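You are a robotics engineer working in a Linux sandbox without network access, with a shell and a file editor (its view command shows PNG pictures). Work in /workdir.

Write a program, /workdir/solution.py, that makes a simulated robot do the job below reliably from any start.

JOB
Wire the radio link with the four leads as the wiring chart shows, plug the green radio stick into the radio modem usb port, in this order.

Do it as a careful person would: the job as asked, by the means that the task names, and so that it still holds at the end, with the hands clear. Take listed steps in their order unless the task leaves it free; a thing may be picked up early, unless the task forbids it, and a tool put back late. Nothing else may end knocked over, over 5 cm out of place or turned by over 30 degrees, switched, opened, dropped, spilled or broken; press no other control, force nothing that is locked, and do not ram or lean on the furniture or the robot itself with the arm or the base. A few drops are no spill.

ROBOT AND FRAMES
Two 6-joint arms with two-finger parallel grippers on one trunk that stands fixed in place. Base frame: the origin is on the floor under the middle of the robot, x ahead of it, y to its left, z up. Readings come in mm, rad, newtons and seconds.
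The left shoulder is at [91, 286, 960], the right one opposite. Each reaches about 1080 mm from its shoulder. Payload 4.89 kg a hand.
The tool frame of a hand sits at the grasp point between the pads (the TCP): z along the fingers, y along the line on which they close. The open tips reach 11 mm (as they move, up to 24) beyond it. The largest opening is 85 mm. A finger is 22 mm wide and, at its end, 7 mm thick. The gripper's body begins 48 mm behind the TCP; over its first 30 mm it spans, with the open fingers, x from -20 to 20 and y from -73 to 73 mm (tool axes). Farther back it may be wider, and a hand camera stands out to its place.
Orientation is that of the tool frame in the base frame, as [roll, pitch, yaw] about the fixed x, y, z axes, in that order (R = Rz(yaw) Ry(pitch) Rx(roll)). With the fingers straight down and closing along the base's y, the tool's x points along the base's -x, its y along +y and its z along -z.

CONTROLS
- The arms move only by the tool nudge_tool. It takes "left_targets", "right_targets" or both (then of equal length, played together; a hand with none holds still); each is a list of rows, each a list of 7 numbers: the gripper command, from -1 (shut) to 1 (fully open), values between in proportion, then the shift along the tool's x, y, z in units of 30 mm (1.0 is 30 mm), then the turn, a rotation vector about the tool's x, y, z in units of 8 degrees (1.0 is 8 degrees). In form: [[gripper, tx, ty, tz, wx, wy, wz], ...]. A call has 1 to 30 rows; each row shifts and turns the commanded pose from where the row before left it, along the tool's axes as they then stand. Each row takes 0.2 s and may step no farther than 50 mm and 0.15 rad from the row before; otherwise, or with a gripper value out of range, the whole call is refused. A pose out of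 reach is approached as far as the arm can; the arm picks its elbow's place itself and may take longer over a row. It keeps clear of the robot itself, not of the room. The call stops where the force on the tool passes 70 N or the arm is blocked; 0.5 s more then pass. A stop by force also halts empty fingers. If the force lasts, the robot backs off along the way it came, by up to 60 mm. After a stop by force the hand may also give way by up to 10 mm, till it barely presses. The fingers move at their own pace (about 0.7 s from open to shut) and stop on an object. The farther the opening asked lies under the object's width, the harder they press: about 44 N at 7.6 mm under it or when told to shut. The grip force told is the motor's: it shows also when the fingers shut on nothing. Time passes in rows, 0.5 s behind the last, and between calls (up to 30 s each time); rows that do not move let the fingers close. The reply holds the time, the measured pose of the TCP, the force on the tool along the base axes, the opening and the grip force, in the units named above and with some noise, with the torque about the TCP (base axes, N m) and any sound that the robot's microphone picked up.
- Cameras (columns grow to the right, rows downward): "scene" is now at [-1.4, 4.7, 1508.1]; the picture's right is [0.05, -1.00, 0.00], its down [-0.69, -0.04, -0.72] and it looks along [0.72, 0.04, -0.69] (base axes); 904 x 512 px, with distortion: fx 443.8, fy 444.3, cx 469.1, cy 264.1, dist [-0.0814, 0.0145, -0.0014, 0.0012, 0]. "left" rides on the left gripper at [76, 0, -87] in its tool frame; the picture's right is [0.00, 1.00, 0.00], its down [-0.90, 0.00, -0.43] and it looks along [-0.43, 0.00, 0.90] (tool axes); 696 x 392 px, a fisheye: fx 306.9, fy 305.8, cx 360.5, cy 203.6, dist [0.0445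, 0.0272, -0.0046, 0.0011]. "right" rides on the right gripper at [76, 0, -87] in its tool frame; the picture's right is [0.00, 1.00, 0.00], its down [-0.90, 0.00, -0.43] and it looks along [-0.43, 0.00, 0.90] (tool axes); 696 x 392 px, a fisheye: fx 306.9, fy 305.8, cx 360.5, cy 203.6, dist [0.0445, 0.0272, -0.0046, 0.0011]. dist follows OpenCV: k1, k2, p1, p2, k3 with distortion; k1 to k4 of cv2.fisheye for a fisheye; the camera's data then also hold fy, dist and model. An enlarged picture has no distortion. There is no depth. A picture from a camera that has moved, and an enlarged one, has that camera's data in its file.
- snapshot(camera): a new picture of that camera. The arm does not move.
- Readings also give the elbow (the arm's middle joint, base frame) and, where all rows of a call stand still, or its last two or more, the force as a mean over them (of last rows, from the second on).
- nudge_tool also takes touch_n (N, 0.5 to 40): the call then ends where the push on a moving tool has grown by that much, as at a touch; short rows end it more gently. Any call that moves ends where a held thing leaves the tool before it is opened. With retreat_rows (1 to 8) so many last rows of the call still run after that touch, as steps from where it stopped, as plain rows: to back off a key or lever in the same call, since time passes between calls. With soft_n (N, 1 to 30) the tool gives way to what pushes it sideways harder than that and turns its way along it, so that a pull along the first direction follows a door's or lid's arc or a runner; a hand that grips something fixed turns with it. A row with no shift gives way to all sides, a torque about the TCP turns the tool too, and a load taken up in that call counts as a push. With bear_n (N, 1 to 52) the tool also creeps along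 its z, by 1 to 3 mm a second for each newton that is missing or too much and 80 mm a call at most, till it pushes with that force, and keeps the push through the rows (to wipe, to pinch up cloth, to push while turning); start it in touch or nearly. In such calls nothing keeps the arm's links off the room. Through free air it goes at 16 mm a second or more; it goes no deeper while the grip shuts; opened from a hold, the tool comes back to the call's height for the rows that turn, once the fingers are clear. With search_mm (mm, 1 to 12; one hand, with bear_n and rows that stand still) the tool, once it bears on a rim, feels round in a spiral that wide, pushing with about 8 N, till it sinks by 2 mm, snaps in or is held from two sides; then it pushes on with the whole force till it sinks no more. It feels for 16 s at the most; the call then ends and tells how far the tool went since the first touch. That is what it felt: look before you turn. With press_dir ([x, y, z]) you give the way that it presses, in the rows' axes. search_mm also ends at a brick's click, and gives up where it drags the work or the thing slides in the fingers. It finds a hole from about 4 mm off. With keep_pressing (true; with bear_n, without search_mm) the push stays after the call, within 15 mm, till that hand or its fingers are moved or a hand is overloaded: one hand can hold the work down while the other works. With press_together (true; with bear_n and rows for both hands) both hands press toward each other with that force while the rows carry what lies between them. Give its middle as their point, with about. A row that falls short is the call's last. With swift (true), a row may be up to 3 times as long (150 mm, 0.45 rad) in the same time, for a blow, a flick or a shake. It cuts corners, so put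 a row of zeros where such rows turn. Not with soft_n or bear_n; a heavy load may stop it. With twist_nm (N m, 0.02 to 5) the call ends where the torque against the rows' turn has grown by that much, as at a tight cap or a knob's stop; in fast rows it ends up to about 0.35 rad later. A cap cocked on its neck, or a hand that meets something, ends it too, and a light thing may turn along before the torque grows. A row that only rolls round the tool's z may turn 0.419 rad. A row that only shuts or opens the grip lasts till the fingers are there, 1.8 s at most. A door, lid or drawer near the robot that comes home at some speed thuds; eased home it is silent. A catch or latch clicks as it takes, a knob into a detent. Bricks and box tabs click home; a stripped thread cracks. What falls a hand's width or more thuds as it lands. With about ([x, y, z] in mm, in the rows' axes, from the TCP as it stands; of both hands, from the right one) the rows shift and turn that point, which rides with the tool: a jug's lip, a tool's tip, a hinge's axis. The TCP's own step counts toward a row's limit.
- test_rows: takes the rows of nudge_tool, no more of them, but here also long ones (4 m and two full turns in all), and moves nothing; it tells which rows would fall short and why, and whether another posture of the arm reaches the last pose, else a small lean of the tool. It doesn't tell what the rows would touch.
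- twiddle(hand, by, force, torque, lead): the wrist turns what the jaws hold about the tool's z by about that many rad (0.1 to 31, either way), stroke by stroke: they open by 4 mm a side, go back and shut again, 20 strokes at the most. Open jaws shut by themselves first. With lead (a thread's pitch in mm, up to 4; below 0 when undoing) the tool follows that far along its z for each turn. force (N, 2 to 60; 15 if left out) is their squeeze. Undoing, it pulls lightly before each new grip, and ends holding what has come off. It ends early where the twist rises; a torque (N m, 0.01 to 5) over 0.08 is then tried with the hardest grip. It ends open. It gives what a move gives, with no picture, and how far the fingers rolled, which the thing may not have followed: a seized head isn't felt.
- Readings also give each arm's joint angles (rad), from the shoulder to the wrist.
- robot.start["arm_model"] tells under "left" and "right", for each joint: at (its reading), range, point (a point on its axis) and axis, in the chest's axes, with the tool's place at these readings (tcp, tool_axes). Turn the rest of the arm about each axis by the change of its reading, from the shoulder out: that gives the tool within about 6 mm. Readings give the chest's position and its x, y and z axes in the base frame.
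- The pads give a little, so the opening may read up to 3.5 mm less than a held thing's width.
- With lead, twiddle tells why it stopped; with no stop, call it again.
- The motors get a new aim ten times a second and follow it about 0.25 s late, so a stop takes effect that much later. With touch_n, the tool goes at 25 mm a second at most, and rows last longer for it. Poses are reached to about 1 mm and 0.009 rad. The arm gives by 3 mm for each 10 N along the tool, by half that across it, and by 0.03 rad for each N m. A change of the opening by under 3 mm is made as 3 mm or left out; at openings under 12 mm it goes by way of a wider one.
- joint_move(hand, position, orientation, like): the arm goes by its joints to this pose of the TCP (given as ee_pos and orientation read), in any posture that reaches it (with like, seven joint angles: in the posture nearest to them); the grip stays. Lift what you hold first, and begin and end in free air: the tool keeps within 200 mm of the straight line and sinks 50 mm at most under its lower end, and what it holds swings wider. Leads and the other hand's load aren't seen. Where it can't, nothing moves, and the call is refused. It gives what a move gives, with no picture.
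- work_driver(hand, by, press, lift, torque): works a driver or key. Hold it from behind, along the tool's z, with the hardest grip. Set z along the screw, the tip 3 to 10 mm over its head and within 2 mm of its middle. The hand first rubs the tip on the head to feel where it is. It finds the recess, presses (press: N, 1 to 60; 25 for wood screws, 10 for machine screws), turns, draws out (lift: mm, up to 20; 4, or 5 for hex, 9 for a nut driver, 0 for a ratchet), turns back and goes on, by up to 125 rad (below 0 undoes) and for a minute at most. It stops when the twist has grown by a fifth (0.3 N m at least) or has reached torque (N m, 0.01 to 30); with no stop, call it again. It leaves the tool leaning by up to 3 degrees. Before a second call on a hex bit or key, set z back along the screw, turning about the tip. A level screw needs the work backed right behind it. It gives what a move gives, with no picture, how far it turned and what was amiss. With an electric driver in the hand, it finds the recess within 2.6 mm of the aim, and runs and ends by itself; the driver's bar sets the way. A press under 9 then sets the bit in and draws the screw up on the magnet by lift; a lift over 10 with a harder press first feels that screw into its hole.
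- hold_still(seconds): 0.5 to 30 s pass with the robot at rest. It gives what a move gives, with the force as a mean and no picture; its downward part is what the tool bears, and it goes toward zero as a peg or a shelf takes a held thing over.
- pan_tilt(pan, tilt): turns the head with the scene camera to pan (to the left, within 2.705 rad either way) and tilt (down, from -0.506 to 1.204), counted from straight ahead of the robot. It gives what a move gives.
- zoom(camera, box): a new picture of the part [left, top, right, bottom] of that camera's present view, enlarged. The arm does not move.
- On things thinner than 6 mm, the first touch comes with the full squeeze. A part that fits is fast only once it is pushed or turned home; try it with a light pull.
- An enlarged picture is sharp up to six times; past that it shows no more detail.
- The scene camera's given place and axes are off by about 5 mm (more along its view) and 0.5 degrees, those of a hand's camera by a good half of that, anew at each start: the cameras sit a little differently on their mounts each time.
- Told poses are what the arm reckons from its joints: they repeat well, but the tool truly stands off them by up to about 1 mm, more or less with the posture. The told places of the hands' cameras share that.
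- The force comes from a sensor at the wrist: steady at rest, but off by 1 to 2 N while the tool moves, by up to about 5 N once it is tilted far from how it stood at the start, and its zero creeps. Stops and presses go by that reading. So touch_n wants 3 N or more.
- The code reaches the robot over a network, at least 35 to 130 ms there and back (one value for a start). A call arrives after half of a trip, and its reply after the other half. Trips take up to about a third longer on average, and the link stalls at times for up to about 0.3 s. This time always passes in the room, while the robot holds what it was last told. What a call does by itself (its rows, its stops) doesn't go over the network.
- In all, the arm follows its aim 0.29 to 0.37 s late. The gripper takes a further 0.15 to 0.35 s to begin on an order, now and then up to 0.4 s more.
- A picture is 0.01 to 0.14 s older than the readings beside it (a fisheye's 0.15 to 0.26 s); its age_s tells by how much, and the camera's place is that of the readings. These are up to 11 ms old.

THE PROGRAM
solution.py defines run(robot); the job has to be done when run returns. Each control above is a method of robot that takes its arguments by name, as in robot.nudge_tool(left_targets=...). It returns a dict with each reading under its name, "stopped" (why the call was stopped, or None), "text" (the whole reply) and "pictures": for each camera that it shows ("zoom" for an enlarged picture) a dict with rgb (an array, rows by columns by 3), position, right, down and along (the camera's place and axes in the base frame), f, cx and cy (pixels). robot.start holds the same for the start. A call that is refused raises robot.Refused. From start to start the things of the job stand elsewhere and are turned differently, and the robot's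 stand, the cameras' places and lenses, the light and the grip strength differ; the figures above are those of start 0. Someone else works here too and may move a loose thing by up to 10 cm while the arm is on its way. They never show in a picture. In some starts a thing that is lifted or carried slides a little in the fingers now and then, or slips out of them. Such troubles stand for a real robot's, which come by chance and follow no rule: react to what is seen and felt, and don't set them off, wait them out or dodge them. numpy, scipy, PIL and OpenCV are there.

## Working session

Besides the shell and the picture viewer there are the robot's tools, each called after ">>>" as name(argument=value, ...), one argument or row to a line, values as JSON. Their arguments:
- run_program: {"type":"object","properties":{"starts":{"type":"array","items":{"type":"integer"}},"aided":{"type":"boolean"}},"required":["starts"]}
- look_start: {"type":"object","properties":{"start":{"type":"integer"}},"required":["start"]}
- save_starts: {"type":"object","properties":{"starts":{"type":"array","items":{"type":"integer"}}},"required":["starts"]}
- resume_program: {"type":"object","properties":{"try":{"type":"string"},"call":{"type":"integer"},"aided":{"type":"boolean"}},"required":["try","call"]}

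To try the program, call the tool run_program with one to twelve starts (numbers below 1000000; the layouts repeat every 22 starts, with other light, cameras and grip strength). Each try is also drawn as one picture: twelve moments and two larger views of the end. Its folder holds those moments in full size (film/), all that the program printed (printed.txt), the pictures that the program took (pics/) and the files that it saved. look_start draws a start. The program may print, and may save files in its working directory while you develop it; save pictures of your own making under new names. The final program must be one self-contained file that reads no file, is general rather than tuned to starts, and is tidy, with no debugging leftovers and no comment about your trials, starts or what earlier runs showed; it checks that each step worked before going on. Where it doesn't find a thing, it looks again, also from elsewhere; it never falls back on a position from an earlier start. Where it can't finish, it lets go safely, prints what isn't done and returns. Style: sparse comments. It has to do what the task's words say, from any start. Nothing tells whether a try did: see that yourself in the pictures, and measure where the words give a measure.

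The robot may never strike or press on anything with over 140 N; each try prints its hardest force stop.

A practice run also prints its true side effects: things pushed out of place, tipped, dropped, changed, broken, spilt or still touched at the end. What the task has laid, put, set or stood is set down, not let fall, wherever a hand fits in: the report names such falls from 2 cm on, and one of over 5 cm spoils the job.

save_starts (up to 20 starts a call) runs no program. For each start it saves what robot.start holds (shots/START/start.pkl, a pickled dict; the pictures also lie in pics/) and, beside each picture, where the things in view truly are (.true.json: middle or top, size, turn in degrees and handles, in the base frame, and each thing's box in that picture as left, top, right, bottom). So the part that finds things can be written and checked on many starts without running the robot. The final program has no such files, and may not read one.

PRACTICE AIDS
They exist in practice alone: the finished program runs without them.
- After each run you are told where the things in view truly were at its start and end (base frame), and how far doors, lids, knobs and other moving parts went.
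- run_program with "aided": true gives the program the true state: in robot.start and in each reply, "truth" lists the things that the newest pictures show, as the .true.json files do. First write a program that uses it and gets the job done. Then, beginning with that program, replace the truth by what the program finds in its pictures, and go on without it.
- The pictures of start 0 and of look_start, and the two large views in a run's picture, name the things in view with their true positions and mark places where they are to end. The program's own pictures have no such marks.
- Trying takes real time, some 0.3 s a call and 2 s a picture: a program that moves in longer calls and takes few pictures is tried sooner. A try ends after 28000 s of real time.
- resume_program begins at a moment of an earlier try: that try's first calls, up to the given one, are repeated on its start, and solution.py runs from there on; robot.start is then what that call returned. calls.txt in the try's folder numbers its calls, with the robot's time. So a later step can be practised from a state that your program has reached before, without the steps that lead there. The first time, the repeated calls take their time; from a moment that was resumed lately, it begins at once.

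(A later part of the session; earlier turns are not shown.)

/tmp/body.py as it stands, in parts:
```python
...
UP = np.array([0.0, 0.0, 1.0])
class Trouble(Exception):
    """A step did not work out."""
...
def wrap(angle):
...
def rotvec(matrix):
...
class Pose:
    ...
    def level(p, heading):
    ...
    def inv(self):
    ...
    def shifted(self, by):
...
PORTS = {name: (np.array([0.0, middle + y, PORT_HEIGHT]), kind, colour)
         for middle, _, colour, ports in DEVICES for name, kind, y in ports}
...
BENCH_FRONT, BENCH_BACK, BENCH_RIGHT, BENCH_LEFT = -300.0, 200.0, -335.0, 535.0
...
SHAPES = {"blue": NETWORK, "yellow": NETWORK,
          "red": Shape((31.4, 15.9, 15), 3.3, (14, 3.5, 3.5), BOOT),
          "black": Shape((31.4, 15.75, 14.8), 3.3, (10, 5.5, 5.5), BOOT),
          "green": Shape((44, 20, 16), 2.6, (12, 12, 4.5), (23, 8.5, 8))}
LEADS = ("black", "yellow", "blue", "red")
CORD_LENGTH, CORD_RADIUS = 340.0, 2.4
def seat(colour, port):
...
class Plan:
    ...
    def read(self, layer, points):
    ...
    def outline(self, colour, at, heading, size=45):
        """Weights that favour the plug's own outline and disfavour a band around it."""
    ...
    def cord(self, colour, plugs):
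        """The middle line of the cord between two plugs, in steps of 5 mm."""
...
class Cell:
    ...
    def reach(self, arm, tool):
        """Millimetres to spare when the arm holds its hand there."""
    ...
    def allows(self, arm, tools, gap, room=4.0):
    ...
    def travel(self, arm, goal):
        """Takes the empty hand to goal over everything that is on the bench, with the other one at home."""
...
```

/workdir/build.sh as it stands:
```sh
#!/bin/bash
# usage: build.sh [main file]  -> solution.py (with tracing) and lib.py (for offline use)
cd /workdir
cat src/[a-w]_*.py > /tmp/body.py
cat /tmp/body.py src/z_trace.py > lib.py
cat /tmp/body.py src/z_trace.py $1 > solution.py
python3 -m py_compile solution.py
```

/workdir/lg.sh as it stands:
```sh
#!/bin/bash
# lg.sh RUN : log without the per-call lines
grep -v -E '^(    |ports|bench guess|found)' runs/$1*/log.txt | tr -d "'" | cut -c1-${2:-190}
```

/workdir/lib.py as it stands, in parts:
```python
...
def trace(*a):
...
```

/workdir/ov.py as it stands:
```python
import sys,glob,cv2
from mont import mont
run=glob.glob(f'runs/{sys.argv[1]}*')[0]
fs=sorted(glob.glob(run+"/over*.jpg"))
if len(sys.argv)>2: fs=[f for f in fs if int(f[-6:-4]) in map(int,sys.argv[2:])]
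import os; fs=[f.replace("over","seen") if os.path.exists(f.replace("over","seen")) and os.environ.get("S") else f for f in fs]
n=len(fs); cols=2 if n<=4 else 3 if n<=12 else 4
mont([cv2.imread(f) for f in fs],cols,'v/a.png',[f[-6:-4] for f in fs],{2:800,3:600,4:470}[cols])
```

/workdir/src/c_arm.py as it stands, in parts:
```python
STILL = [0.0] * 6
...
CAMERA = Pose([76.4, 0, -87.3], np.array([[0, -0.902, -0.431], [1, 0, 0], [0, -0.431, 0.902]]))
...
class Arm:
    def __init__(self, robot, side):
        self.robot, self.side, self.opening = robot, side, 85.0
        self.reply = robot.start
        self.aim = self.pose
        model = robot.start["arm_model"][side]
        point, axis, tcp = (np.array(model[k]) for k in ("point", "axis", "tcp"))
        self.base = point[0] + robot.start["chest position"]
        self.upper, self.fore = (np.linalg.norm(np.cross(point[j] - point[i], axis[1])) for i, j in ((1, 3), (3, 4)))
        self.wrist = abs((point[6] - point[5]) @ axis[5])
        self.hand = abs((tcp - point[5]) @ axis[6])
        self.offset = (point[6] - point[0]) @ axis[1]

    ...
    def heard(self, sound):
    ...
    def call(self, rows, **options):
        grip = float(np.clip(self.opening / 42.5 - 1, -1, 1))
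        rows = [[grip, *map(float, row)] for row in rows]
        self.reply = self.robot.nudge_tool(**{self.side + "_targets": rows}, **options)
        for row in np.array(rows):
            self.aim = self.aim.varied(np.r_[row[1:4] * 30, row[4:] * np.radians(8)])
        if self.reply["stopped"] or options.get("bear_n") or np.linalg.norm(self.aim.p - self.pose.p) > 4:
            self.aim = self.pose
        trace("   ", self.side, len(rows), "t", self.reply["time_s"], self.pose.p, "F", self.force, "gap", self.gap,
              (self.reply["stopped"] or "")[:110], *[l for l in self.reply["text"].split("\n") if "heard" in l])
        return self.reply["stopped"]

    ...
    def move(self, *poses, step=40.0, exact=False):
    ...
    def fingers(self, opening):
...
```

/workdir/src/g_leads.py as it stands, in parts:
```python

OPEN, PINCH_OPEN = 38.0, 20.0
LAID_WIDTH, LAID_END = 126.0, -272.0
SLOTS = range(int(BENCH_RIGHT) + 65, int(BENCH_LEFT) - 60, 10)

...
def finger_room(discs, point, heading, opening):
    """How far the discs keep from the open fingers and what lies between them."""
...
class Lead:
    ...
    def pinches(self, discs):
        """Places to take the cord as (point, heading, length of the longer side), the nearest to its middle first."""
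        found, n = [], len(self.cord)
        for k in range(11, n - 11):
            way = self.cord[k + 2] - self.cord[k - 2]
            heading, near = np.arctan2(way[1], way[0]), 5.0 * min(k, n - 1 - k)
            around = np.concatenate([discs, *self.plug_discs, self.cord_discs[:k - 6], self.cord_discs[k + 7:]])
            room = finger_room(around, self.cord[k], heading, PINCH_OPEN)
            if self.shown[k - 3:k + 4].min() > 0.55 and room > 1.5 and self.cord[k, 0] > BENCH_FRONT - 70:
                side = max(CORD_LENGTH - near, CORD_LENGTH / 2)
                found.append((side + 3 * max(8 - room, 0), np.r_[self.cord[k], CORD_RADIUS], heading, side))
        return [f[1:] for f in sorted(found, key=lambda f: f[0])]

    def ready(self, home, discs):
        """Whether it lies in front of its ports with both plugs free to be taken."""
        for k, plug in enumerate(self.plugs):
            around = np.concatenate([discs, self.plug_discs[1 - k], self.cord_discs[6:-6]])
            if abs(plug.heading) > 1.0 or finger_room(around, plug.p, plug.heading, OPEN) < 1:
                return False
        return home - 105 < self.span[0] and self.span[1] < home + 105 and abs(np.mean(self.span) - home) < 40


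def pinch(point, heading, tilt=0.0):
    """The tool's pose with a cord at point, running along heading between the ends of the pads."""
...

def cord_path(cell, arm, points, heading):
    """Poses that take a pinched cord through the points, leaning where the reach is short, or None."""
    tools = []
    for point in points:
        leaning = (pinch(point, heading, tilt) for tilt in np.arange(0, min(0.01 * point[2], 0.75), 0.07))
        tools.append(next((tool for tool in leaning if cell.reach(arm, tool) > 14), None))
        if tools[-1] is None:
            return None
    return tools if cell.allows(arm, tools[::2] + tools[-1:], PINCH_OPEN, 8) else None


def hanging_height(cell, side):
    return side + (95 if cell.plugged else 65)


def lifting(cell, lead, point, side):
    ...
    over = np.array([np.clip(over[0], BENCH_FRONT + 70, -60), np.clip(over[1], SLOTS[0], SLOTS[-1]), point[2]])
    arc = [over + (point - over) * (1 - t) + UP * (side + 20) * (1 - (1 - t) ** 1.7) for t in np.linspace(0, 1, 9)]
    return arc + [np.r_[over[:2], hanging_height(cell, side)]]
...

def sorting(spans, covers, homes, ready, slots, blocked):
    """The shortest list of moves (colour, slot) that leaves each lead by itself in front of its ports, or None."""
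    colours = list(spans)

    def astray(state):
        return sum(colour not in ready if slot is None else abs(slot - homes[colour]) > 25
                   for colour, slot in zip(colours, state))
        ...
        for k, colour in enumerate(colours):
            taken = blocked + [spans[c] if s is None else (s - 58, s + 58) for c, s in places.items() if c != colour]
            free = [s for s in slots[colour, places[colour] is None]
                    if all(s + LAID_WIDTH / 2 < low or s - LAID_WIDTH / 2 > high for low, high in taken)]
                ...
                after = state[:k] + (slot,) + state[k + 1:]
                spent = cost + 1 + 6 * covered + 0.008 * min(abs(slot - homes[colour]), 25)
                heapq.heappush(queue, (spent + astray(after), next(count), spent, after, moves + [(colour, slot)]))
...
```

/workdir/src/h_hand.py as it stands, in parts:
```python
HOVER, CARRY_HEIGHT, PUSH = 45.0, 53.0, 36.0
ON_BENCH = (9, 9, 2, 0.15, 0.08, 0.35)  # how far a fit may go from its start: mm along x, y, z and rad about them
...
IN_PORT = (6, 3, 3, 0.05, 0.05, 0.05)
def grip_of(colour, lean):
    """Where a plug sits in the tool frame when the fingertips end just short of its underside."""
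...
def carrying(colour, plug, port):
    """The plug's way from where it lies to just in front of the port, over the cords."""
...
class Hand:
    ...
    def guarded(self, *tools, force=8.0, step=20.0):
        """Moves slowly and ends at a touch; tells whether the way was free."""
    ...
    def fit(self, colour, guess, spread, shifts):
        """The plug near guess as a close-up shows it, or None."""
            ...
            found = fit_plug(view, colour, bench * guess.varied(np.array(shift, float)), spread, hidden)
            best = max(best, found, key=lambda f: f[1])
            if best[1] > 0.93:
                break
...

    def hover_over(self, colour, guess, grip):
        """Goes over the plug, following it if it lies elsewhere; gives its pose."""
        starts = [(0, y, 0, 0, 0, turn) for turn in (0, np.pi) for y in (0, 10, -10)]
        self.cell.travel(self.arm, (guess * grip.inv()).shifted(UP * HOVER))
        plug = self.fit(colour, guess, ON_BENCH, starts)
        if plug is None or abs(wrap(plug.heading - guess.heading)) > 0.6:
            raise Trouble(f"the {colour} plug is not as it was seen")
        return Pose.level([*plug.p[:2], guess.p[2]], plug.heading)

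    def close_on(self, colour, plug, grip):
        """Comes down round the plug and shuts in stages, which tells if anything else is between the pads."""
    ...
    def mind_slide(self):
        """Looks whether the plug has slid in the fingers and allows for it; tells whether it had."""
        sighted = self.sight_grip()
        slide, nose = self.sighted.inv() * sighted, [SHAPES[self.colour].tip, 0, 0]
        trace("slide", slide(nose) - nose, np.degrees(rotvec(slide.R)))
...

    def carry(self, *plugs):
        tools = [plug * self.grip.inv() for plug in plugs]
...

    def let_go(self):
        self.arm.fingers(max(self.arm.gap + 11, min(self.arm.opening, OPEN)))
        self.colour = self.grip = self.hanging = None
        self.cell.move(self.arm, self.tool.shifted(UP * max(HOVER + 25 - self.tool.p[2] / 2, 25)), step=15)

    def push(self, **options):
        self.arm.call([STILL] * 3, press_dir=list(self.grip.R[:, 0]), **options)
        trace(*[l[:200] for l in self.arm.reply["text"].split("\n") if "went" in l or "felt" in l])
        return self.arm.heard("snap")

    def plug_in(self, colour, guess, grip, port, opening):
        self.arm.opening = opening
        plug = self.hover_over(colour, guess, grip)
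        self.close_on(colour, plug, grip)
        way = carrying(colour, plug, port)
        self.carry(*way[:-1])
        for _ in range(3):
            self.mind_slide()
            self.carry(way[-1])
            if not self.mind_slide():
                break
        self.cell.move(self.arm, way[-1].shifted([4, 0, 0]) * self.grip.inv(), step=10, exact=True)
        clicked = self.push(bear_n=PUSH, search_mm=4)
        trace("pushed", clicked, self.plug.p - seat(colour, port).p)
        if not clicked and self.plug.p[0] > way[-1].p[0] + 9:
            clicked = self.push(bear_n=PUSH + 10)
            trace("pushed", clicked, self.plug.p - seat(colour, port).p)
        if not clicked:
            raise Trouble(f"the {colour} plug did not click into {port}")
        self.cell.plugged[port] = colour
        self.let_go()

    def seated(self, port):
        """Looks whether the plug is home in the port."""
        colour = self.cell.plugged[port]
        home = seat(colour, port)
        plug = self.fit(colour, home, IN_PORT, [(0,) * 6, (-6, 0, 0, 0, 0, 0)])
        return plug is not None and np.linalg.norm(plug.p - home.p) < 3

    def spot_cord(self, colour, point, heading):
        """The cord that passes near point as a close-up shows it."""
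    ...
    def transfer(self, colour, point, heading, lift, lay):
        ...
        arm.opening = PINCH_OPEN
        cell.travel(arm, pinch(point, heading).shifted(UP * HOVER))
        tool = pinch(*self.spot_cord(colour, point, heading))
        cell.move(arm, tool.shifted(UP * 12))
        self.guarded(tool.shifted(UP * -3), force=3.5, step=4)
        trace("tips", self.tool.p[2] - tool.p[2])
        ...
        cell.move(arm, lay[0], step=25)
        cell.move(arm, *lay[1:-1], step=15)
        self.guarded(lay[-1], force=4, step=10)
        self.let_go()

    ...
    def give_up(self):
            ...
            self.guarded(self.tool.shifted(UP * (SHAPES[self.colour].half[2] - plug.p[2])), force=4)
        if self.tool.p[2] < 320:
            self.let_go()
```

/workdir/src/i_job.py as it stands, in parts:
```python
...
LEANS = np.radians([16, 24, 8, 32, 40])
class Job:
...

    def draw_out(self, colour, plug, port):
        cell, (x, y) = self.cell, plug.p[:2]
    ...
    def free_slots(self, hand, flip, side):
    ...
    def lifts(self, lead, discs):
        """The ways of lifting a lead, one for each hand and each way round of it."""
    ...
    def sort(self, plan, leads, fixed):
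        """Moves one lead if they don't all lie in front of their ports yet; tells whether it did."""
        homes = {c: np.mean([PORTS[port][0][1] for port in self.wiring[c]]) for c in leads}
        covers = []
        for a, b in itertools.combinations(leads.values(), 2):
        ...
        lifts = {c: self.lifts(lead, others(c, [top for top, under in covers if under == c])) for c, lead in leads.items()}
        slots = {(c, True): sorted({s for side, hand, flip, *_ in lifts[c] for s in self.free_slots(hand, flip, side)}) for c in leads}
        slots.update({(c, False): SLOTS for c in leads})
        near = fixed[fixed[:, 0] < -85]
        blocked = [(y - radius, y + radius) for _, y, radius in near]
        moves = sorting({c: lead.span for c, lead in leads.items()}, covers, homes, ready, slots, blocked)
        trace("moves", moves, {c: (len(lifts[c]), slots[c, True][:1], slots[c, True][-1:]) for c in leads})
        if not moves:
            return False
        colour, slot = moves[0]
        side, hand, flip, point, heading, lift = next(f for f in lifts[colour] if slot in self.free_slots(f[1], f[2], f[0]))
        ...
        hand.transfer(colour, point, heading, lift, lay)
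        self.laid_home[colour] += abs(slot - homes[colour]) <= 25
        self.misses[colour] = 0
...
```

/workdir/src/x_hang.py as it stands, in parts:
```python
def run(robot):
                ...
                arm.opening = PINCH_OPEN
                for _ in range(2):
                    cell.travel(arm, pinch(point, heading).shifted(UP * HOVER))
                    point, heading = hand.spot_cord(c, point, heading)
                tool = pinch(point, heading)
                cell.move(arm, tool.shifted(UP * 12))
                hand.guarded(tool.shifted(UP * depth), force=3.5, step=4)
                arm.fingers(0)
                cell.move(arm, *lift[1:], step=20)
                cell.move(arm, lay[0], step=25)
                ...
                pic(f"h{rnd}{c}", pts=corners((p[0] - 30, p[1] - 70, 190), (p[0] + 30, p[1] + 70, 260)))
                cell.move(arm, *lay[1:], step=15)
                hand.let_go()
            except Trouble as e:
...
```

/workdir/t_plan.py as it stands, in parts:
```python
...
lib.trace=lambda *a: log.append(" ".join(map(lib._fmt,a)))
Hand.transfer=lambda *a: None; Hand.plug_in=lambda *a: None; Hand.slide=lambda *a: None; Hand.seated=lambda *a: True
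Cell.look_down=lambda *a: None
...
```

View /workdir/v/a.png

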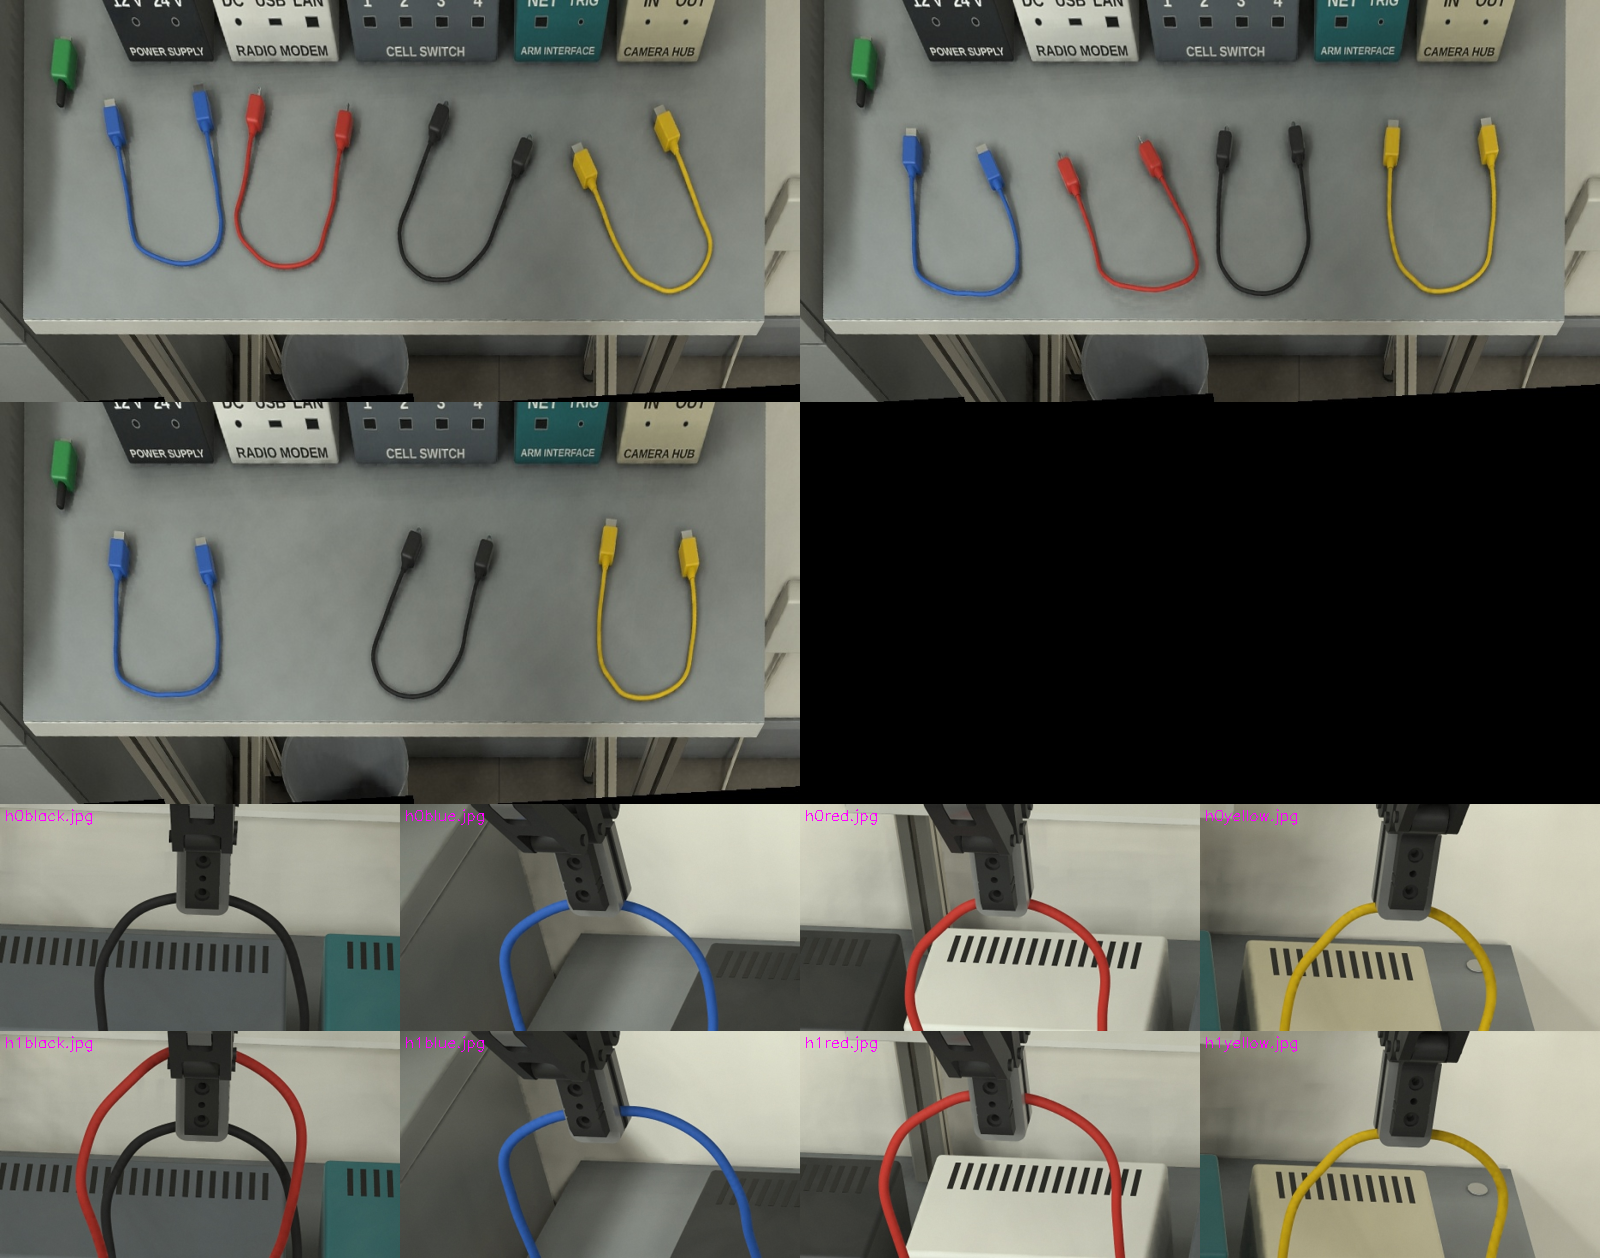

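```bash
cd /workdir
python3 - <<'E'
s=open('src/g_leads.py').read()
s=s.replace('''LAID_WIDTH, LAID_END = 126.0, -272.0
SLOTS = range(int(BENCH_RIGHT) + 65, int(BENCH_LEFT) - 60, 10)''','''LAID_WIDTH, LAID_END, LAID_TILT = 120.0, -268.0, 0.72
SLOTS = range(int(BENCH_RIGHT) + 75, int(BENCH_LEFT) - 70, 10)''')
s=s.replace('''            if self.shown[k - 3:k + 4].min() > 0.55 and room > 1.5 and self.cord[k, 0] > BENCH_FRONT - 70:
                side = max(CORD_LENGTH - near, CORD_LENGTH / 2)
                found.append((side + 3 * max(8 - room, 0), np.r_[self.cord[k], CORD_RADIUS], heading, side))
''','''            side, shown = max(CORD_LENGTH - near, CORD_LENGTH / 2), self.shown[k - 3:k + 4].min()
            doubt = 3 * max(8 - room, 0) + 150 * (room < 1.5) + 500 * max(0.6 - shown, 0)
            if shown > 0.2 and room > -8:
                found.append((side + doubt, np.r_[self.cord[k], CORD_RADIUS], heading, side))
''')
s=s.replace("finger_room(around, plug.p, plug.heading, OPEN) < 1","finger_room(around, plug.p, plug.heading, NARROW) < 2")
s=s.replace("OPEN, PINCH_OPEN = 38.0, 20.0","OPEN, NARROW, PINCH_OPEN = 38.0, 28.0, 20.0")
s=s.replace("home - 105 < self.span[0] and self.span[1] < home + 105 and abs(np.mean(self.span) - home) < 40","home - 115 < self.span[0] and self.span[1] < home + 115 and abs(np.mean(self.span) - home) < 45")
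a=s.index("def cord_path"); b=s.index("def hanging_height")
s=s[:a]+'''def cord_path(cell, arm, way, heading):
    """Poses that take a pinched cord along a way of (point, tilt), tilting more where the reach is short, or None."""
    tools = []
    for point, least in way:
        tilts = np.arange(least, max(min(0.01 * point[2], 0.8), least + 0.01), 0.07)
        tools.append(next((tool for tool in (pinch(point, heading, tilt) for tilt in tilts)
                           if cell.reach(arm, tool) > 14), None))
        if tools[-1] is None:
            return None
    return tools if cell.allows(arm, tools[::2] + tools[-1:], PINCH_OPEN, 8) else None


'''+s[b:]
a=s.index("    arc = [over + (point - over)"); b=s.index("def sorting")
s=s[:a]+'''    arc = [over + (point - over) * np.cos(u) + UP * side * np.sin(u) for u in np.linspace(0, np.pi / 2, 9)]
    return [(point, 0) for point in arc + [np.r_[over[:2], hanging_height(cell, side)]]]


def laying(cell, slot, side):
    """An arc down and towards the robot; the hand tilts along with the lead, which would else stay bent."""
    end = np.array([min(LAID_END, -40 - side), slot, CORD_RADIUS + 7.5])
    arc = [(end + [(side - 20) * (1 - np.sin(u)), 0, (side - 3) * np.cos(u)], LAID_TILT * u / (np.pi / 2))
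           for u in np.linspace(0, np.pi / 2, 9)]
    return [(np.r_[arc[0][0][:2], hanging_height(cell, side)], 0)] + arc


'''+s[b:]
s=s.replace("taken = blocked + [spans[c] if s is None else (s - 58, s + 58) for c, s in places.items() if c != colour]","taken = blocked + [spans[c] if s is None else (s - LAID_WIDTH / 2 - 6, s + LAID_WIDTH / 2 + 6)\n                               for c, s in places.items() if c != colour]")
s=s.replace("abs(slot - homes[colour]) > 25","abs(slot - homes[colour]) > HOME_SLACK").replace("min(abs(slot - homes[colour]), 25)","min(abs(slot - homes[colour]), HOME_SLACK)")
s=s.replace("LAID_WIDTH, LAID_END, LAID_TILT = 120.0, -268.0, 0.72","LAID_WIDTH, LAID_END, LAID_TILT, HOME_SLACK = 124.0, -268.0, 0.72, 24.0")
open('src/g_leads.py','w').write(s)

s=open('src/c_arm.py').read()
s=s.replace('''        self.aim = self.pose
        model''','''        self.aim, self.popped = self.pose, False
        model''')
s=s.replace('''        for row in np.array(rows):
''','''        self.popped |= self.heard("pop")
        for row in np.array(rows):
''')
open('src/c_arm.py','w').write(s)

s=open('src/h_hand.py').read()
a=s.index("    def hover_over"); b=s.index("    def close_on")
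s=s[:a]+'''    def hover_over(self, colour, guess, grip):
        """Goes over the plug and gives its pose as seen from there."""
        starts = [(x, y, 0, 0, 0, turn) for turn in (0, np.pi) for x, y in ((0, 0), (0, 10), (0, -10), (12, 0), (-12, 0))]
        self.cell.travel(self.arm, (guess * grip.inv()).shifted(UP * HOVER))
        plug = self.fit(colour, guess, ON_BENCH, starts)
        if plug is None:
            raise Trouble(f"the {colour} plug is not where it was seen")
        return Pose.level([*plug.p[:2], guess.p[2]], plug.heading)

'''+s[b:]
s=s.replace('''            best = max(best, found, key=lambda f: f[1])
            if best[1] > 0.93:''','''            if found[1] > best[1] + 0.04:
                best = found
            if best[1] > 0.93:''')
a=s.index("        slide, nose = "); b=s.index("    def carry(")
s=s[:a]+'''        outline = [CAMERA.inv()(grip(SHAPES[self.colour].body)) for grip in (self.sighted, sighted)]
        moved = np.linalg.norm(np.subtract(*[p[:, :2] / p[:, 2:] for p in outline]), axis=1).mean() * outline[0][:, 2].mean()
        slide = self.sighted.inv() * sighted
        trace("slide", moved, slide.p, np.degrees(rotvec(slide.R)))
        if moved < 0.9:
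            return False
        self.grip, self.sighted = self.grip * slide, sighted
        return True

'''+s[b:]
a=s.index("    def let_go"); b=s.index("    def spot_cord")
s=s[:a]+'''    def let_go(self):
        """Opens a little and draws the fingers out the way they point."""
        self.arm.fingers(max(self.arm.gap + 11, min(self.arm.opening, OPEN)))
        self.colour = self.grip = self.hanging = None
        tool = self.tool
        self.cell.move(self.arm, tool.shifted(-tool.R[:, 2] * 22), tool.shifted(-tool.R[:, 2] * 30 + UP * 18), step=15)

    def push_home(self, port):
        colour, press = self.colour, list(self.grip.R[:, 0])
        self.arm.call([STILL] * 3, press_dir=press, bear_n=PUSH, search_mm=4)
        trace("pushed", self.arm.heard("snap"), self.plug.p - seat(colour, port).p, *[l[:200] for l in self.arm.reply["text"].split("\\n") if "went" in l])
        if not self.arm.heard("snap") and self.plug.p[0] > 4 - SHAPES[colour].tip:
            self.arm.call([STILL] * 5, press_dir=press, bear_n=PUSH + 10)
            trace("pushed again", self.arm.heard("snap"), self.plug.p - seat(colour, port).p)
        if not self.arm.heard("snap"):
            raise Trouble(f"the {colour} plug did not click into {port}")
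        self.cell.plugged[port] = colour
        self.let_go()

    def plug_in(self, colour, plug, grip, port):
        self.close_on(colour, plug, grip)
        way = carrying(colour, plug, port)
        self.carry(*way[:-1])
        for _ in range(3):
            self.mind_slide()
            self.carry(way[-1])
            if not self.mind_slide():
                break
        self.cell.move(self.arm, way[-1].shifted([4, 0, 0]) * self.grip.inv(), step=10, exact=True)
        self.push_home(port)

    def inspect(self, port):
        """The plug in the port as a close-up shows it, or None."""
        colour = self.cell.plugged[port]
        return self.fit(colour, seat(colour, port), IN_PORT, [(0,) * 6, (-6, 0, 0, 0, 0, 0)])

'''+s[b:]
s=s.replace('''        cell.travel(arm, pinch(point, heading).shifted(UP * HOVER))
        tool = pinch(*self.spot_cord(colour, point, heading))
        cell.move(arm, tool.shifted(UP * 12))
''','''        for _ in range(2):
            cell.travel(arm, pinch(point, heading).shifted(UP * HOVER))
            guess, (point, heading) = point, self.spot_cord(colour, point, heading)
            if np.linalg.norm(point - guess) < 6:
                break
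        tool = pinch(point, heading)
        cell.move(arm, tool.shifted(UP * HOVER), tool.shifted(UP * 12))
''')
s=s.replace('''        cell.move(arm, *lay[1:-1], step=15)
        self.guarded(lay[-1], force=4, step=10)
''','''        cell.move(arm, *lay[1:], step=15)
''')
s=s.replace('''        if self.tool.p[2] < 320:
''','''        if self.arm.opening == 0 or self.tool.p[2] < 70:
''')
open('src/h_hand.py','w').write(s)

s=open('src/i_job.py').read()
a=s.index("    def plug_in("); b=s.index("    def draw_out")
s=s[:a]+'''    def taking(self, colour, plug, port, opening):
        """A hand and a grip with room and reach for the whole way, or None."""
        cell, way = self.cell, [plug, *carrying(colour, plug, port), seat(colour, port)]
        hands = sorted(self.hands, key=lambda hand: -cell.reach(hand.arm, way[-1] * grip_of(colour, LEANS[0]).inv()))
        for lean, hand in itertools.product(LEANS, hands):
            grip = grip_of(colour, lean)
            tools = [pose * grip.inv() for pose in way]
            if cell.allows(hand.arm, tools[:3], opening, 7) and cell.allows(hand.arm, tools[3:], NARROW, 2):
                trace("taking", colour, port, hand.arm.side, np.degrees(lean), opening)
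                return hand, grip
        return None

    def plug_in(self, colour, plug, port, discs):
        """Takes the plug to the port; where the hand has no room for that, draws the plug into the open."""
        opening = OPEN if colour == "green" or finger_room(discs, plug.p, plug.heading, OPEN) > 3 else NARROW
        for _ in range(3):
            taking = self.taking(colour, plug, port, opening)
            if taking is None:
                return self.draw_out(colour, plug, port)
            hand, grip = taking
            hand.arm.opening = opening
            guess, plug = plug, hand.hover_over(colour, plug, grip)
            if np.linalg.norm(plug.p - guess.p) < 8 and abs(wrap(plug.heading - guess.heading)) < 0.25:
                hand.plug_in(colour, plug, grip, port)
                hand.inspect(port)
                return None
        raise Trouble(f"the {colour} plug is seen differently each time")

'''+s[b:]
s=s.replace('''        homes = {c: np.mean([PORTS[port][0][1] for port in self.wiring[c]]) for c in leads}
''','''        middles = {c: np.mean([PORTS[port][0][1] for port in self.wiring[c]]) for c in LEADS}
        homes = dict(zip(sorted(LEADS, key=middles.get), np.linspace(min(middles.values()) - 8, max(middles.values()) + 8, 4)))
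''')
s=s.replace('''        moves = sorting({c: lead.span for c, lead in leads.items()}, covers, homes, ready, slots, blocked)
''','''        spans = {c: np.clip(lead.span, homes[c] - 70, homes[c] + 70) if c in ready else lead.span for c, lead in leads.items()}
        moves = sorting(spans, covers, homes, ready, slots, blocked) or gathering(spans, covers, ready, slots, blocked)
''')
s=s.replace('''        if not moves:
            return False
''','''        if not moves:
            raise Trouble("no lead can be lifted")
''')
s=s.replace("abs(slot - homes[colour]) <= 25","abs(slot - homes[colour]) <= HOME_SLACK")
open('src/i_job.py','w').write(s)
s=open('src/g_leads.py').read()
s+='''

def gathering(spans, covers, ready, slots, blocked):
    """Where the leads lie too far spread to be sorted: the move that takes up the most room and covers the least."""
    moves = []
    for colour, (low, high) in spans.items():
        taken = np.array(blocked + [span for c, span in spans.items() if c != colour] + [(0, 0)])
        covered = sum(under == colour for _, under in covers)
        for slot in slots[colour, True]:
            overlap = np.minimum(taken[:, 1], slot + LAID_WIDTH / 2) - np.maximum(taken[:, 0], slot - LAID_WIDTH / 2)
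            moves.append((np.maximum(overlap, 0).sum() + 400 * covered + 200 * (colour in ready) - (high - low), colour, slot))
    return [min(moves)[1:]] if moves else None
'''
open('src/g_leads.py','w').write(s)
E
sed -i 's/Hand.seated=lambda \*a: True/Hand.inspect=lambda *a: True; Hand.hover_over=lambda s,c,p,g: p/' t_plan.py; ./build.sh && python3 t_plan.py 1 2 7 9 10 2>&1 | cut -c1-250
```

```text
1
   4.7
   covers [(red, black)] ready [] {black: [17.0, 173.0], yellow: [-227.0, -102.0], blue: [335.0, 465.0], red: [73.0, 197.0]}
   moves [(yellow, -260), (blue, 460), (red, -50), (black, 310), (yellow, 150), (red, -160), (blue, 0)] {black: (3, [-260], [460]), yellow: (4, [-260], [460]), blue: (2, [-50], [460]), red: (2, [-50], [460])}
   transfer yellow -260 right [-275.9 -177.8 2.4] 170.00
   TROUBLE a green plug is nowhere to be seen
2
   4.3
   covers [] ready [] {black: [-77.0, 55.0], yellow: [-222.0, -73.0], blue: [270.0, 411.0], red: [113.0, 263.0]}
   moves [(blue, 460), (red, 320), (yellow, 150), (red, -160), (black, 310), (blue, 0)] {black: (4, [-260], [460]), yellow: (4, [-260], [460]), blue: (2, [-240], [460]), red: (4, [-260], [460])}
   transfer blue 460 left [-234.0 366.7 2.4] 175.00
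   taking green USB left 32.00 38.00
7
   7.7
   covers [] ready [] {black: [-62.0, 59.0], yellow: [-273.0, -107.0], blue: [301.0, 434.0], red: [147.0, 285.0]}
   moves [(yellow, -260)] {black: (0, [], []), yellow: (4, [-260], [460]), blue: (2, [-260], [460]), red: (4, [-260], [460])}
   transfer yellow -260 right [-260.0 -246.9 2.4] 180.00
   draw out green left [0.0 0.0] [-10.0 476.5 -50.0 476.5 -110.0 456.5]
9
   5.1
   covers [] ready [] {black: [11.0, 155.0], yellow: [-247.0, -117.0], blue: [255.0, 420.0], red: [113.0, 249.0]}
   moves [(blue, 460), (black, 320), (blue, 0), (red, 460), (yellow, 150), (red, -160)] {black: (4, [-260], [460]), yellow: (4, [-260], [460]), blue: (2, [-40], [460]), red: (2, [-40], [460])}
   transfer blue 460 left [-249.0 288.5 2.4] 170.00
   TROUBLE a green plug is nowhere to be seen
10
   7.5
   covers [(blue, red)] ready [] {black: [-82.0, 69.0], yellow: [-309.0, -154.0], blue: [157.0, 313.0], red: [76.0, 197.0]}
   moves [(blue, 460), (black, 310), (yellow, 10), (red, -160), (yellow, 150), (blue, 0)] {black: (4, [-260], [460]), yellow: (2, [-260], [240]), blue: (4, [-260], [460]), red: (4, [-260], [460])}
   transfer blue 460 left [-345.1 275.7 2.4] 170.00
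   TROUBLE a green plug is nowhere to be seen
```

```bash
cd /workdir && python3 - <<'E'
s=open('src/i_job.py').read()
s=s.replace('''        slots = {(c, True): sorted({s for side, hand, flip, *_ in lifts[c] for s in self.free_slots(hand, flip, side)}) for c in leads}
        slots.update({(c, False): SLOTS for c in leads})
''','''        slots = {c: {s for side, hand, flip, *_ in lifts[c] for s in self.free_slots(hand, flip, side)} for c in leads}
        ranges = [self.free_slots(hand, flip, CORD_LENGTH / 2) for hand in self.hands for flip in (0, np.pi)]
        slots.update({slot: {s for one in ranges if slot in one for s in one} for slot in SLOTS})
''')
s=s.replace("{c: (len(lifts[c]), slots[c, True][:1], slots[c, True][-1:]) for c in leads}","{c: len(lifts[c]) for c in leads}")
open('src/i_job.py','w').write(s)
s=open('src/g_leads.py').read()
s=s.replace("free = [s for s in slots[colour, places[colour] is None]","free = [s for s in slots[colour if places[colour] is None else places[colour]]")
s=s.replace("for slot in slots[colour, True]:","for slot in slots[colour]:")
s=s.replace('''    """The shortest list of moves (colour, slot) that leaves each lead by itself in front of its ports, or None."""''','''    """The shortest list of moves (colour, slot) that leaves each lead by itself in front of its ports, or None.

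    covers lists pairs (upper, lower); slots tells where a lead can go, by its colour or by the slot it was laid in.
    """''')
open('src/g_leads.py','w').write(s)
E
./build.sh && python3 t_plan.py 1 9 2>&1 | cut -c1-250
```

```text
1
   5.0
   covers [(red, black)] ready [] {black: [17.0, 173.0], yellow: [-227.0, -102.0], blue: [335.0, 465.0], red: [73.0, 197.0]}
   moves [(yellow, 260), (red, -50), (red, -160), (black, -20), (yellow, 150), (blue, 460), (black, 310), (blue, 0)] {black: 3, yellow: 4, blue: 2, red: 2}
   transfer yellow 260 left [-275.9 -177.8 2.4] 170.00
   TROUBLE a green plug is nowhere to be seen
9
   5.8
   covers [] ready [] {black: [11.0, 155.0], yellow: [-247.0, -117.0], blue: [255.0, 420.0], red: [113.0, 249.0]}
   moves [(blue, 460), (black, 320), (red, -40), (yellow, 150), (red, -160), (blue, 0)] {black: 4, yellow: 4, blue: 2, red: 2}
   transfer blue 460 left [-249.0 288.5 2.4] 170.00
   TROUBLE a green plug is nowhere to be seen
```

>>> run_program(
  starts=[7,4,9,15],
)

```text
start 7: the program ran to its end; ended at 972 s after 418 calls; force stops 0; side effects: none; picture: runs/014_start7/film.png
truly, at the start (base frame, mm): blue network lead middle [719.0, 354.0, 743.0]; blue network plug middle [815.0, 423.0, 747.0], turned -81.0 degrees; blue network plug middle [832.0, 320.0, 747.0], turned -81.0 degrees; red trigger lead middle [716.0, 227.0, 743.0]; red trigger plug middle [831.0, 259.0, 747.0], turned -100.0 degrees; red trigger plug middle [812.0, 156.0, 747.0], turned -100.0 degrees; black power lead middle [701.0, 38.0, 743.0]; black power plug middle [818.0, 47.0, 747.0], turned -112.0 degrees; black power plug middle [779.0, -50.0, 747.0], turned -112.0 degrees; yellow network lead middle [690.0, -214.0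, 743.0]; yellow network plug middle [765.0, -122.0, 747.0], turned -65.0 degrees; yellow network plug middle [809.0, -217.0, 747.0], turned -65.0 degrees; green radio stick middle [876.0, 482.0, 748.0], turned -96.0 degrees; yellow cleaning cloth middle [819.0, 708.0, 851.0], its own corners [[948.0, 849.0, 851.0], [688.0, 839.0, 851.0], [695.0, 576.0, 851.0], [954.0, 586.0, 852.0]], 100% lying open
truly, at the end (base frame, mm): blue network lead middle [776.0, -14.0, 768.0]; blue network plug middle [880.0, 42.0, 781.0], turned -90.0 degrees; blue network plug middle [880.0, -69.0, 781.0], turned -90.0 degrees; red trigger lead middle [776.0, -150.0, 761.0]; red trigger plug middle [881.0, -112.0, 780.0], turned -90.0 degrees; red trigger plug middle [881.0, -186.0, 780.0], turned -90.0 degrees; black power lead middle [776.0, 303.0, 762.0]; black power plug middle [878.0, 338.0, 781.0], turned -90.0 degrees; black power plug middle [879.0, 268.0, 781.0], turned -90.0 degrees; yellow network lead middle [776.0, 134.0, 763.0]; yellow network plug middle [880.0, 186.0, 781.0], turned -90.0 degrees; yellow network plug middle [880.0, 81.0, 781.0], turned -90.0 degrees; green radio stick middle [864.0, 227.0, 782.0], turned -90.0 degrees; radio modem usb port middle [901.0, 227.0, 780.0], turned -90.0 degrees
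truly, parts that move: top tool drawer unit drawer slides from 0 (shut) to 405 (open) mm: 0 at the start, 0 to 0 on the way, 0 at the end
Trying again: the right hand did not get where it was sent

start 4: the program ran to its end; ended at 225 s after 95 calls; force stops 0; side effects: none; picture: runs/014_start4/film.png
truly, at the start (base frame, mm): blue network lead middle [686.0, 190.0, 745.0]; blue network plug middle [770.0, 271.0, 747.0], turned -69.0 degrees; blue network plug middle [805.0, 175.0, 747.0], turned -75.0 degrees; red trigger lead middle [701.0, 178.0, 743.0]; red trigger plug middle [812.0, 229.0, 747.0], turned -91.0 degrees; red trigger plug middle [802.0, 121.0, 747.0], turned -88.0 degrees; black power lead middle [695.0, -64.0, 743.0]; black power plug middle [772.0, 24.0, 747.0], turned -68.0 degrees; black power plug middle [812.0, -72.0, 747.0], turned -68.0 degrees; yellow network lead middle [614.0, -74.0, 743.0]; yellow network plug middle [726.0, -33.0, 748.0], turned -95.0 degrees; yellow network plug middle [714.0, -136.0, 747.0], turned -96.0 degrees; green radio stick middle [918.0, 484.0, 748.0], turned -71.0 degrees
truly, at the end (base frame, mm): blue network lead middle [686.0, 189.0, 745.0]; blue network plug middle [770.0, 271.0, 747.0], turned -69.0 degrees; blue network plug middle [805.0, 175.0, 747.0], turned -75.0 degrees; red trigger lead middle [701.0, 177.0, 743.0]; red trigger plug middle [812.0, 229.0, 747.0], turned -91.0 degrees; red trigger plug middle [802.0, 121.0, 747.0], turned -88.0 degrees; black power lead middle [695.0, -64.0, 743.0]; black power plug middle [772.0, 24.0, 747.0], turned -68.0 degrees; black power plug middle [812.0, -72.0, 747.0], turned -68.0 degrees; yellow network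 lead middle [680.0, 455.0, 743.0]; yellow network plug middle [787.0, 494.0, 747.0], turned -104.0 degrees; yellow network plug middle [782.0, 404.0, 747.0], turned -82.0 degrees; green radio stick middle [918.0, 484.0, 748.0], turned -71.0 degrees; radio modem usb port middle [901.0, 227.0, 780.0], turned -90.0 degrees
truly, parts that move: top tool drawer unit drawer slides from 0 (shut) to 405 (open) mm: 0 at the start, 0 to 0 on the way, 0 at the end
Trying again: something is in the fingers' way at the blue cord
Trying again: something is in the fingers' way at the blue cord
Trying again: something is in the fingers' way at the blue cord
Trying again: something is in the fingers' way at the blue cord
Trying again: something is in the fingers' way at the blue cord
Not done: black plug into 24V
Not done: black plug into DC
Not done: yellow plug into LAN
Not done: yellow plug into 2
Not done: blue plug into 3
Not done: blue plug into NET
Not done: red plug into TRIG
Not done: red plug into IN
Not done: green plug into USB

start 9: the program crashed; ended at 258 s after 102 calls; force stops 0; side effects: rl red lead is still touched; picture: runs/014_start9/film.png
truly, at the start (base frame, mm): blue network lead middle [720.0, 434.0, 743.0]; blue network plug middle [838.0, 446.0, 747.0], turned -110.0 degrees; blue network plug middle [802.0, 348.0, 747.0], turned -110.0 degrees; red trigger lead middle [637.0, 309.0, 743.0]; red trigger plug middle [754.0, 291.0, 747.0], turned -125.0 degrees; red trigger plug middle [695.0, 205.0, 747.0], turned -124.0 degrees; black power lead middle [531.0, 316.0, 745.0]; black power plug middle [640.0, 266.0, 748.0], turned -139.0 degrees; black power plug middle [552.0, 201.0, 747.0], turned -143.0 degrees;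 yellow network lead middle [384.0, 86.0, 743.0]; yellow network plug middle [489.0, 32.0, 747.0], turned -143.0 degrees; yellow network plug middle [406.0, -30.0, 747.0], turned -143.0 degrees
truly, at the end (base frame, mm): blue network lead middle [807.0, 558.0, 743.0]; blue network plug middle [911.0, 520.0, 747.0], turned -144.0 degrees; blue network plug middle [861.0, 457.0, 747.0], turned -121.0 degrees; red trigger lead middle [458.0, 206.0, 780.0]; red trigger plug middle [550.0, 162.0, 749.0], turned -149.0 degrees; red trigger plug middle [497.0, 101.0, 749.0], turned -130.0 degrees; black power lead middle [688.0, 455.0, 746.0]; black power plug middle [796.0, 453.0, 747.0], turned -141.0 degrees; black power plug middle [748.0, 344.0, 747.0], turned -120.0 degrees; yellow network lead middle [384.0, 86.0, 743.0]; yellow network plug middle [489.0, 32.0, 747.0], turned -143.0 degrees; yellow network plug middle [406.0, -30.0, 747.0], turned -143.0 degrees; green radio stick middle [1007.0, 312.0, 748.0], turned -143.0 degrees; radio modem usb port middle [798.0, 231.0, 780.0], turned -135.0 degrees
truly, parts that move: top tool drawer unit drawer slides from 0 (shut) to 405 (open) mm: 0 at the start, 0 to 0 on the way, 0 at the end; second tool drawer unit drawer slides from 0 (shut) to 405 (open) mm: 0 at the start, 0 to 0 on the way, 0 at the end
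Trying again: the left hand did not get where it was sent
Stopped: the left hand did not get where it was sent
Not done: black plug into 24V
Not done: black plug into DC
Not done: yellow plug into LAN
Not done: yellow plug into 2
Not done: blue plug into 3
Not done: blue plug into NET
Not done: red plug into TRIG
Not done: red plug into IN
Not done: green plug into USB
Traceback (most recent call last):
  File "solution.py", line 1416, in run
    job.cell.overview()  # DEBUG
    ~~~~~~~~~~~~~~~~~^^
  File "solution.py", line 797, in overview
    for view in sorted(self.scene_views(), key=lambda view: view.focal[0]):
                       ~~~~~~~~~~~~~~~~^^
  File "solution.py", line 785, in scene_views
    self.go_home(arm)
    ~~~~~~~~~~~~^^^^^
  File "solution.py", line 745, in go_home
    self.hop(arm, self.bench.inv() * self.homes[arm.side])
    ~~~~~~~~^^^^^^^^^^^^^^^^^^^^^^^^^^^^^^^^^^^^^^^^^^^^^^
  File "solution.py", line 741, in hop
    self.move(arm, a, b, goal)
    ~~~~~~~~~^^^^^^^^^^^^^^^^^
  File "solution.py", line 722, in move
    arm.move(*(self.bench * tool for tool in tools), **options)
    ~~~~~~~~^^^^^^^^^^^^^^^^^^^^^^^^^^^^^^^^^^^^^^^^^^^^^^^^^^^
  File "solution.py", line 375, in move
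    raise Trouble(f"the {self.side} hand did not get where it was sent")
<run_path>.Trouble: the left hand did not get where it was sent

start 15: the program ran to its end; ended at 879 s after 383 calls; force stops 0; side effects: none; picture: runs/014_start15/film.png
truly, at the start (base frame, mm): blue network lead middle [700.0, 333.0, 743.0]; blue network plug middle [805.0, 388.0, 747.0], turned -88.0 degrees; blue network plug middle [808.0, 284.0, 747.0], turned -88.0 degrees; red trigger lead middle [730.0, 0.0, 743.0]; red trigger plug middle [809.0, 92.0, 747.0], turned -62.0 degrees; red trigger plug middle [845.0, -5.0, 747.0], turned -66.0 degrees; black power lead middle [632.0, 2.0, 744.0]; black power plug middle [725.0, 72.0, 747.0], turned -80.0 degrees; black power plug middle [745.0, -33.0, 748.0], turned -81.0 degrees; yellow network lead middle [664.0, -206.0, 743.0]; yellow network plug middle [728.0, -106.0, 747.0], turned -58.0 degrees; yellow network plug middle [782.0, -194.0, 747.0], turned -58.0 degrees; green radio stick middle [938.0, 437.0, 748.0], turned -104.0 degrees
truly, at the end (base frame, mm): blue network lead middle [777.0, -13.0, 762.0]; blue network plug middle [880.0, 41.0, 780.0], turned -90.0 degrees; blue network plug middle [880.0, -68.0, 781.0], turned -90.0 degrees; red trigger lead middle [776.0, -149.0, 763.0]; red trigger plug middle [881.0, -112.0, 780.0], turned -90.0 degrees; red trigger plug middle [881.0, -186.0, 780.0], turned -90.0 degrees; black power lead middle [775.0, 303.0, 763.0]; black power plug middle [878.0, 338.0, 781.0], turned -90.0 degrees; black power plug middle [878.0, 268.0, 781.0], turned -90.0 degrees; yellow network lead middle [776.0, 134.0, 765.0]; yellow network plug middle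 [880.0, 186.0, 781.0], turned -90.0 degrees; yellow network plug middle [880.0, 81.0, 781.0], turned -90.0 degrees; green radio stick middle [938.0, 437.0, 748.0], turned -104.0 degrees; radio modem usb port middle [901.0, 227.0, 780.0], turned -90.0 degrees
truly, parts that move: top tool drawer unit drawer slides from 0 (shut) to 405 (open) mm: 0 at the start, 0 to 0 on the way, 0 at the end
Trying again: the blue plug did not click into NET
Trying again: the green plug is not where it was seen
Trying again: no hand can get at the green plug
Trying again: the green plug is not where it was seen
Trying again: the green plug is not where it was seen
Not done: green plug into USB
```

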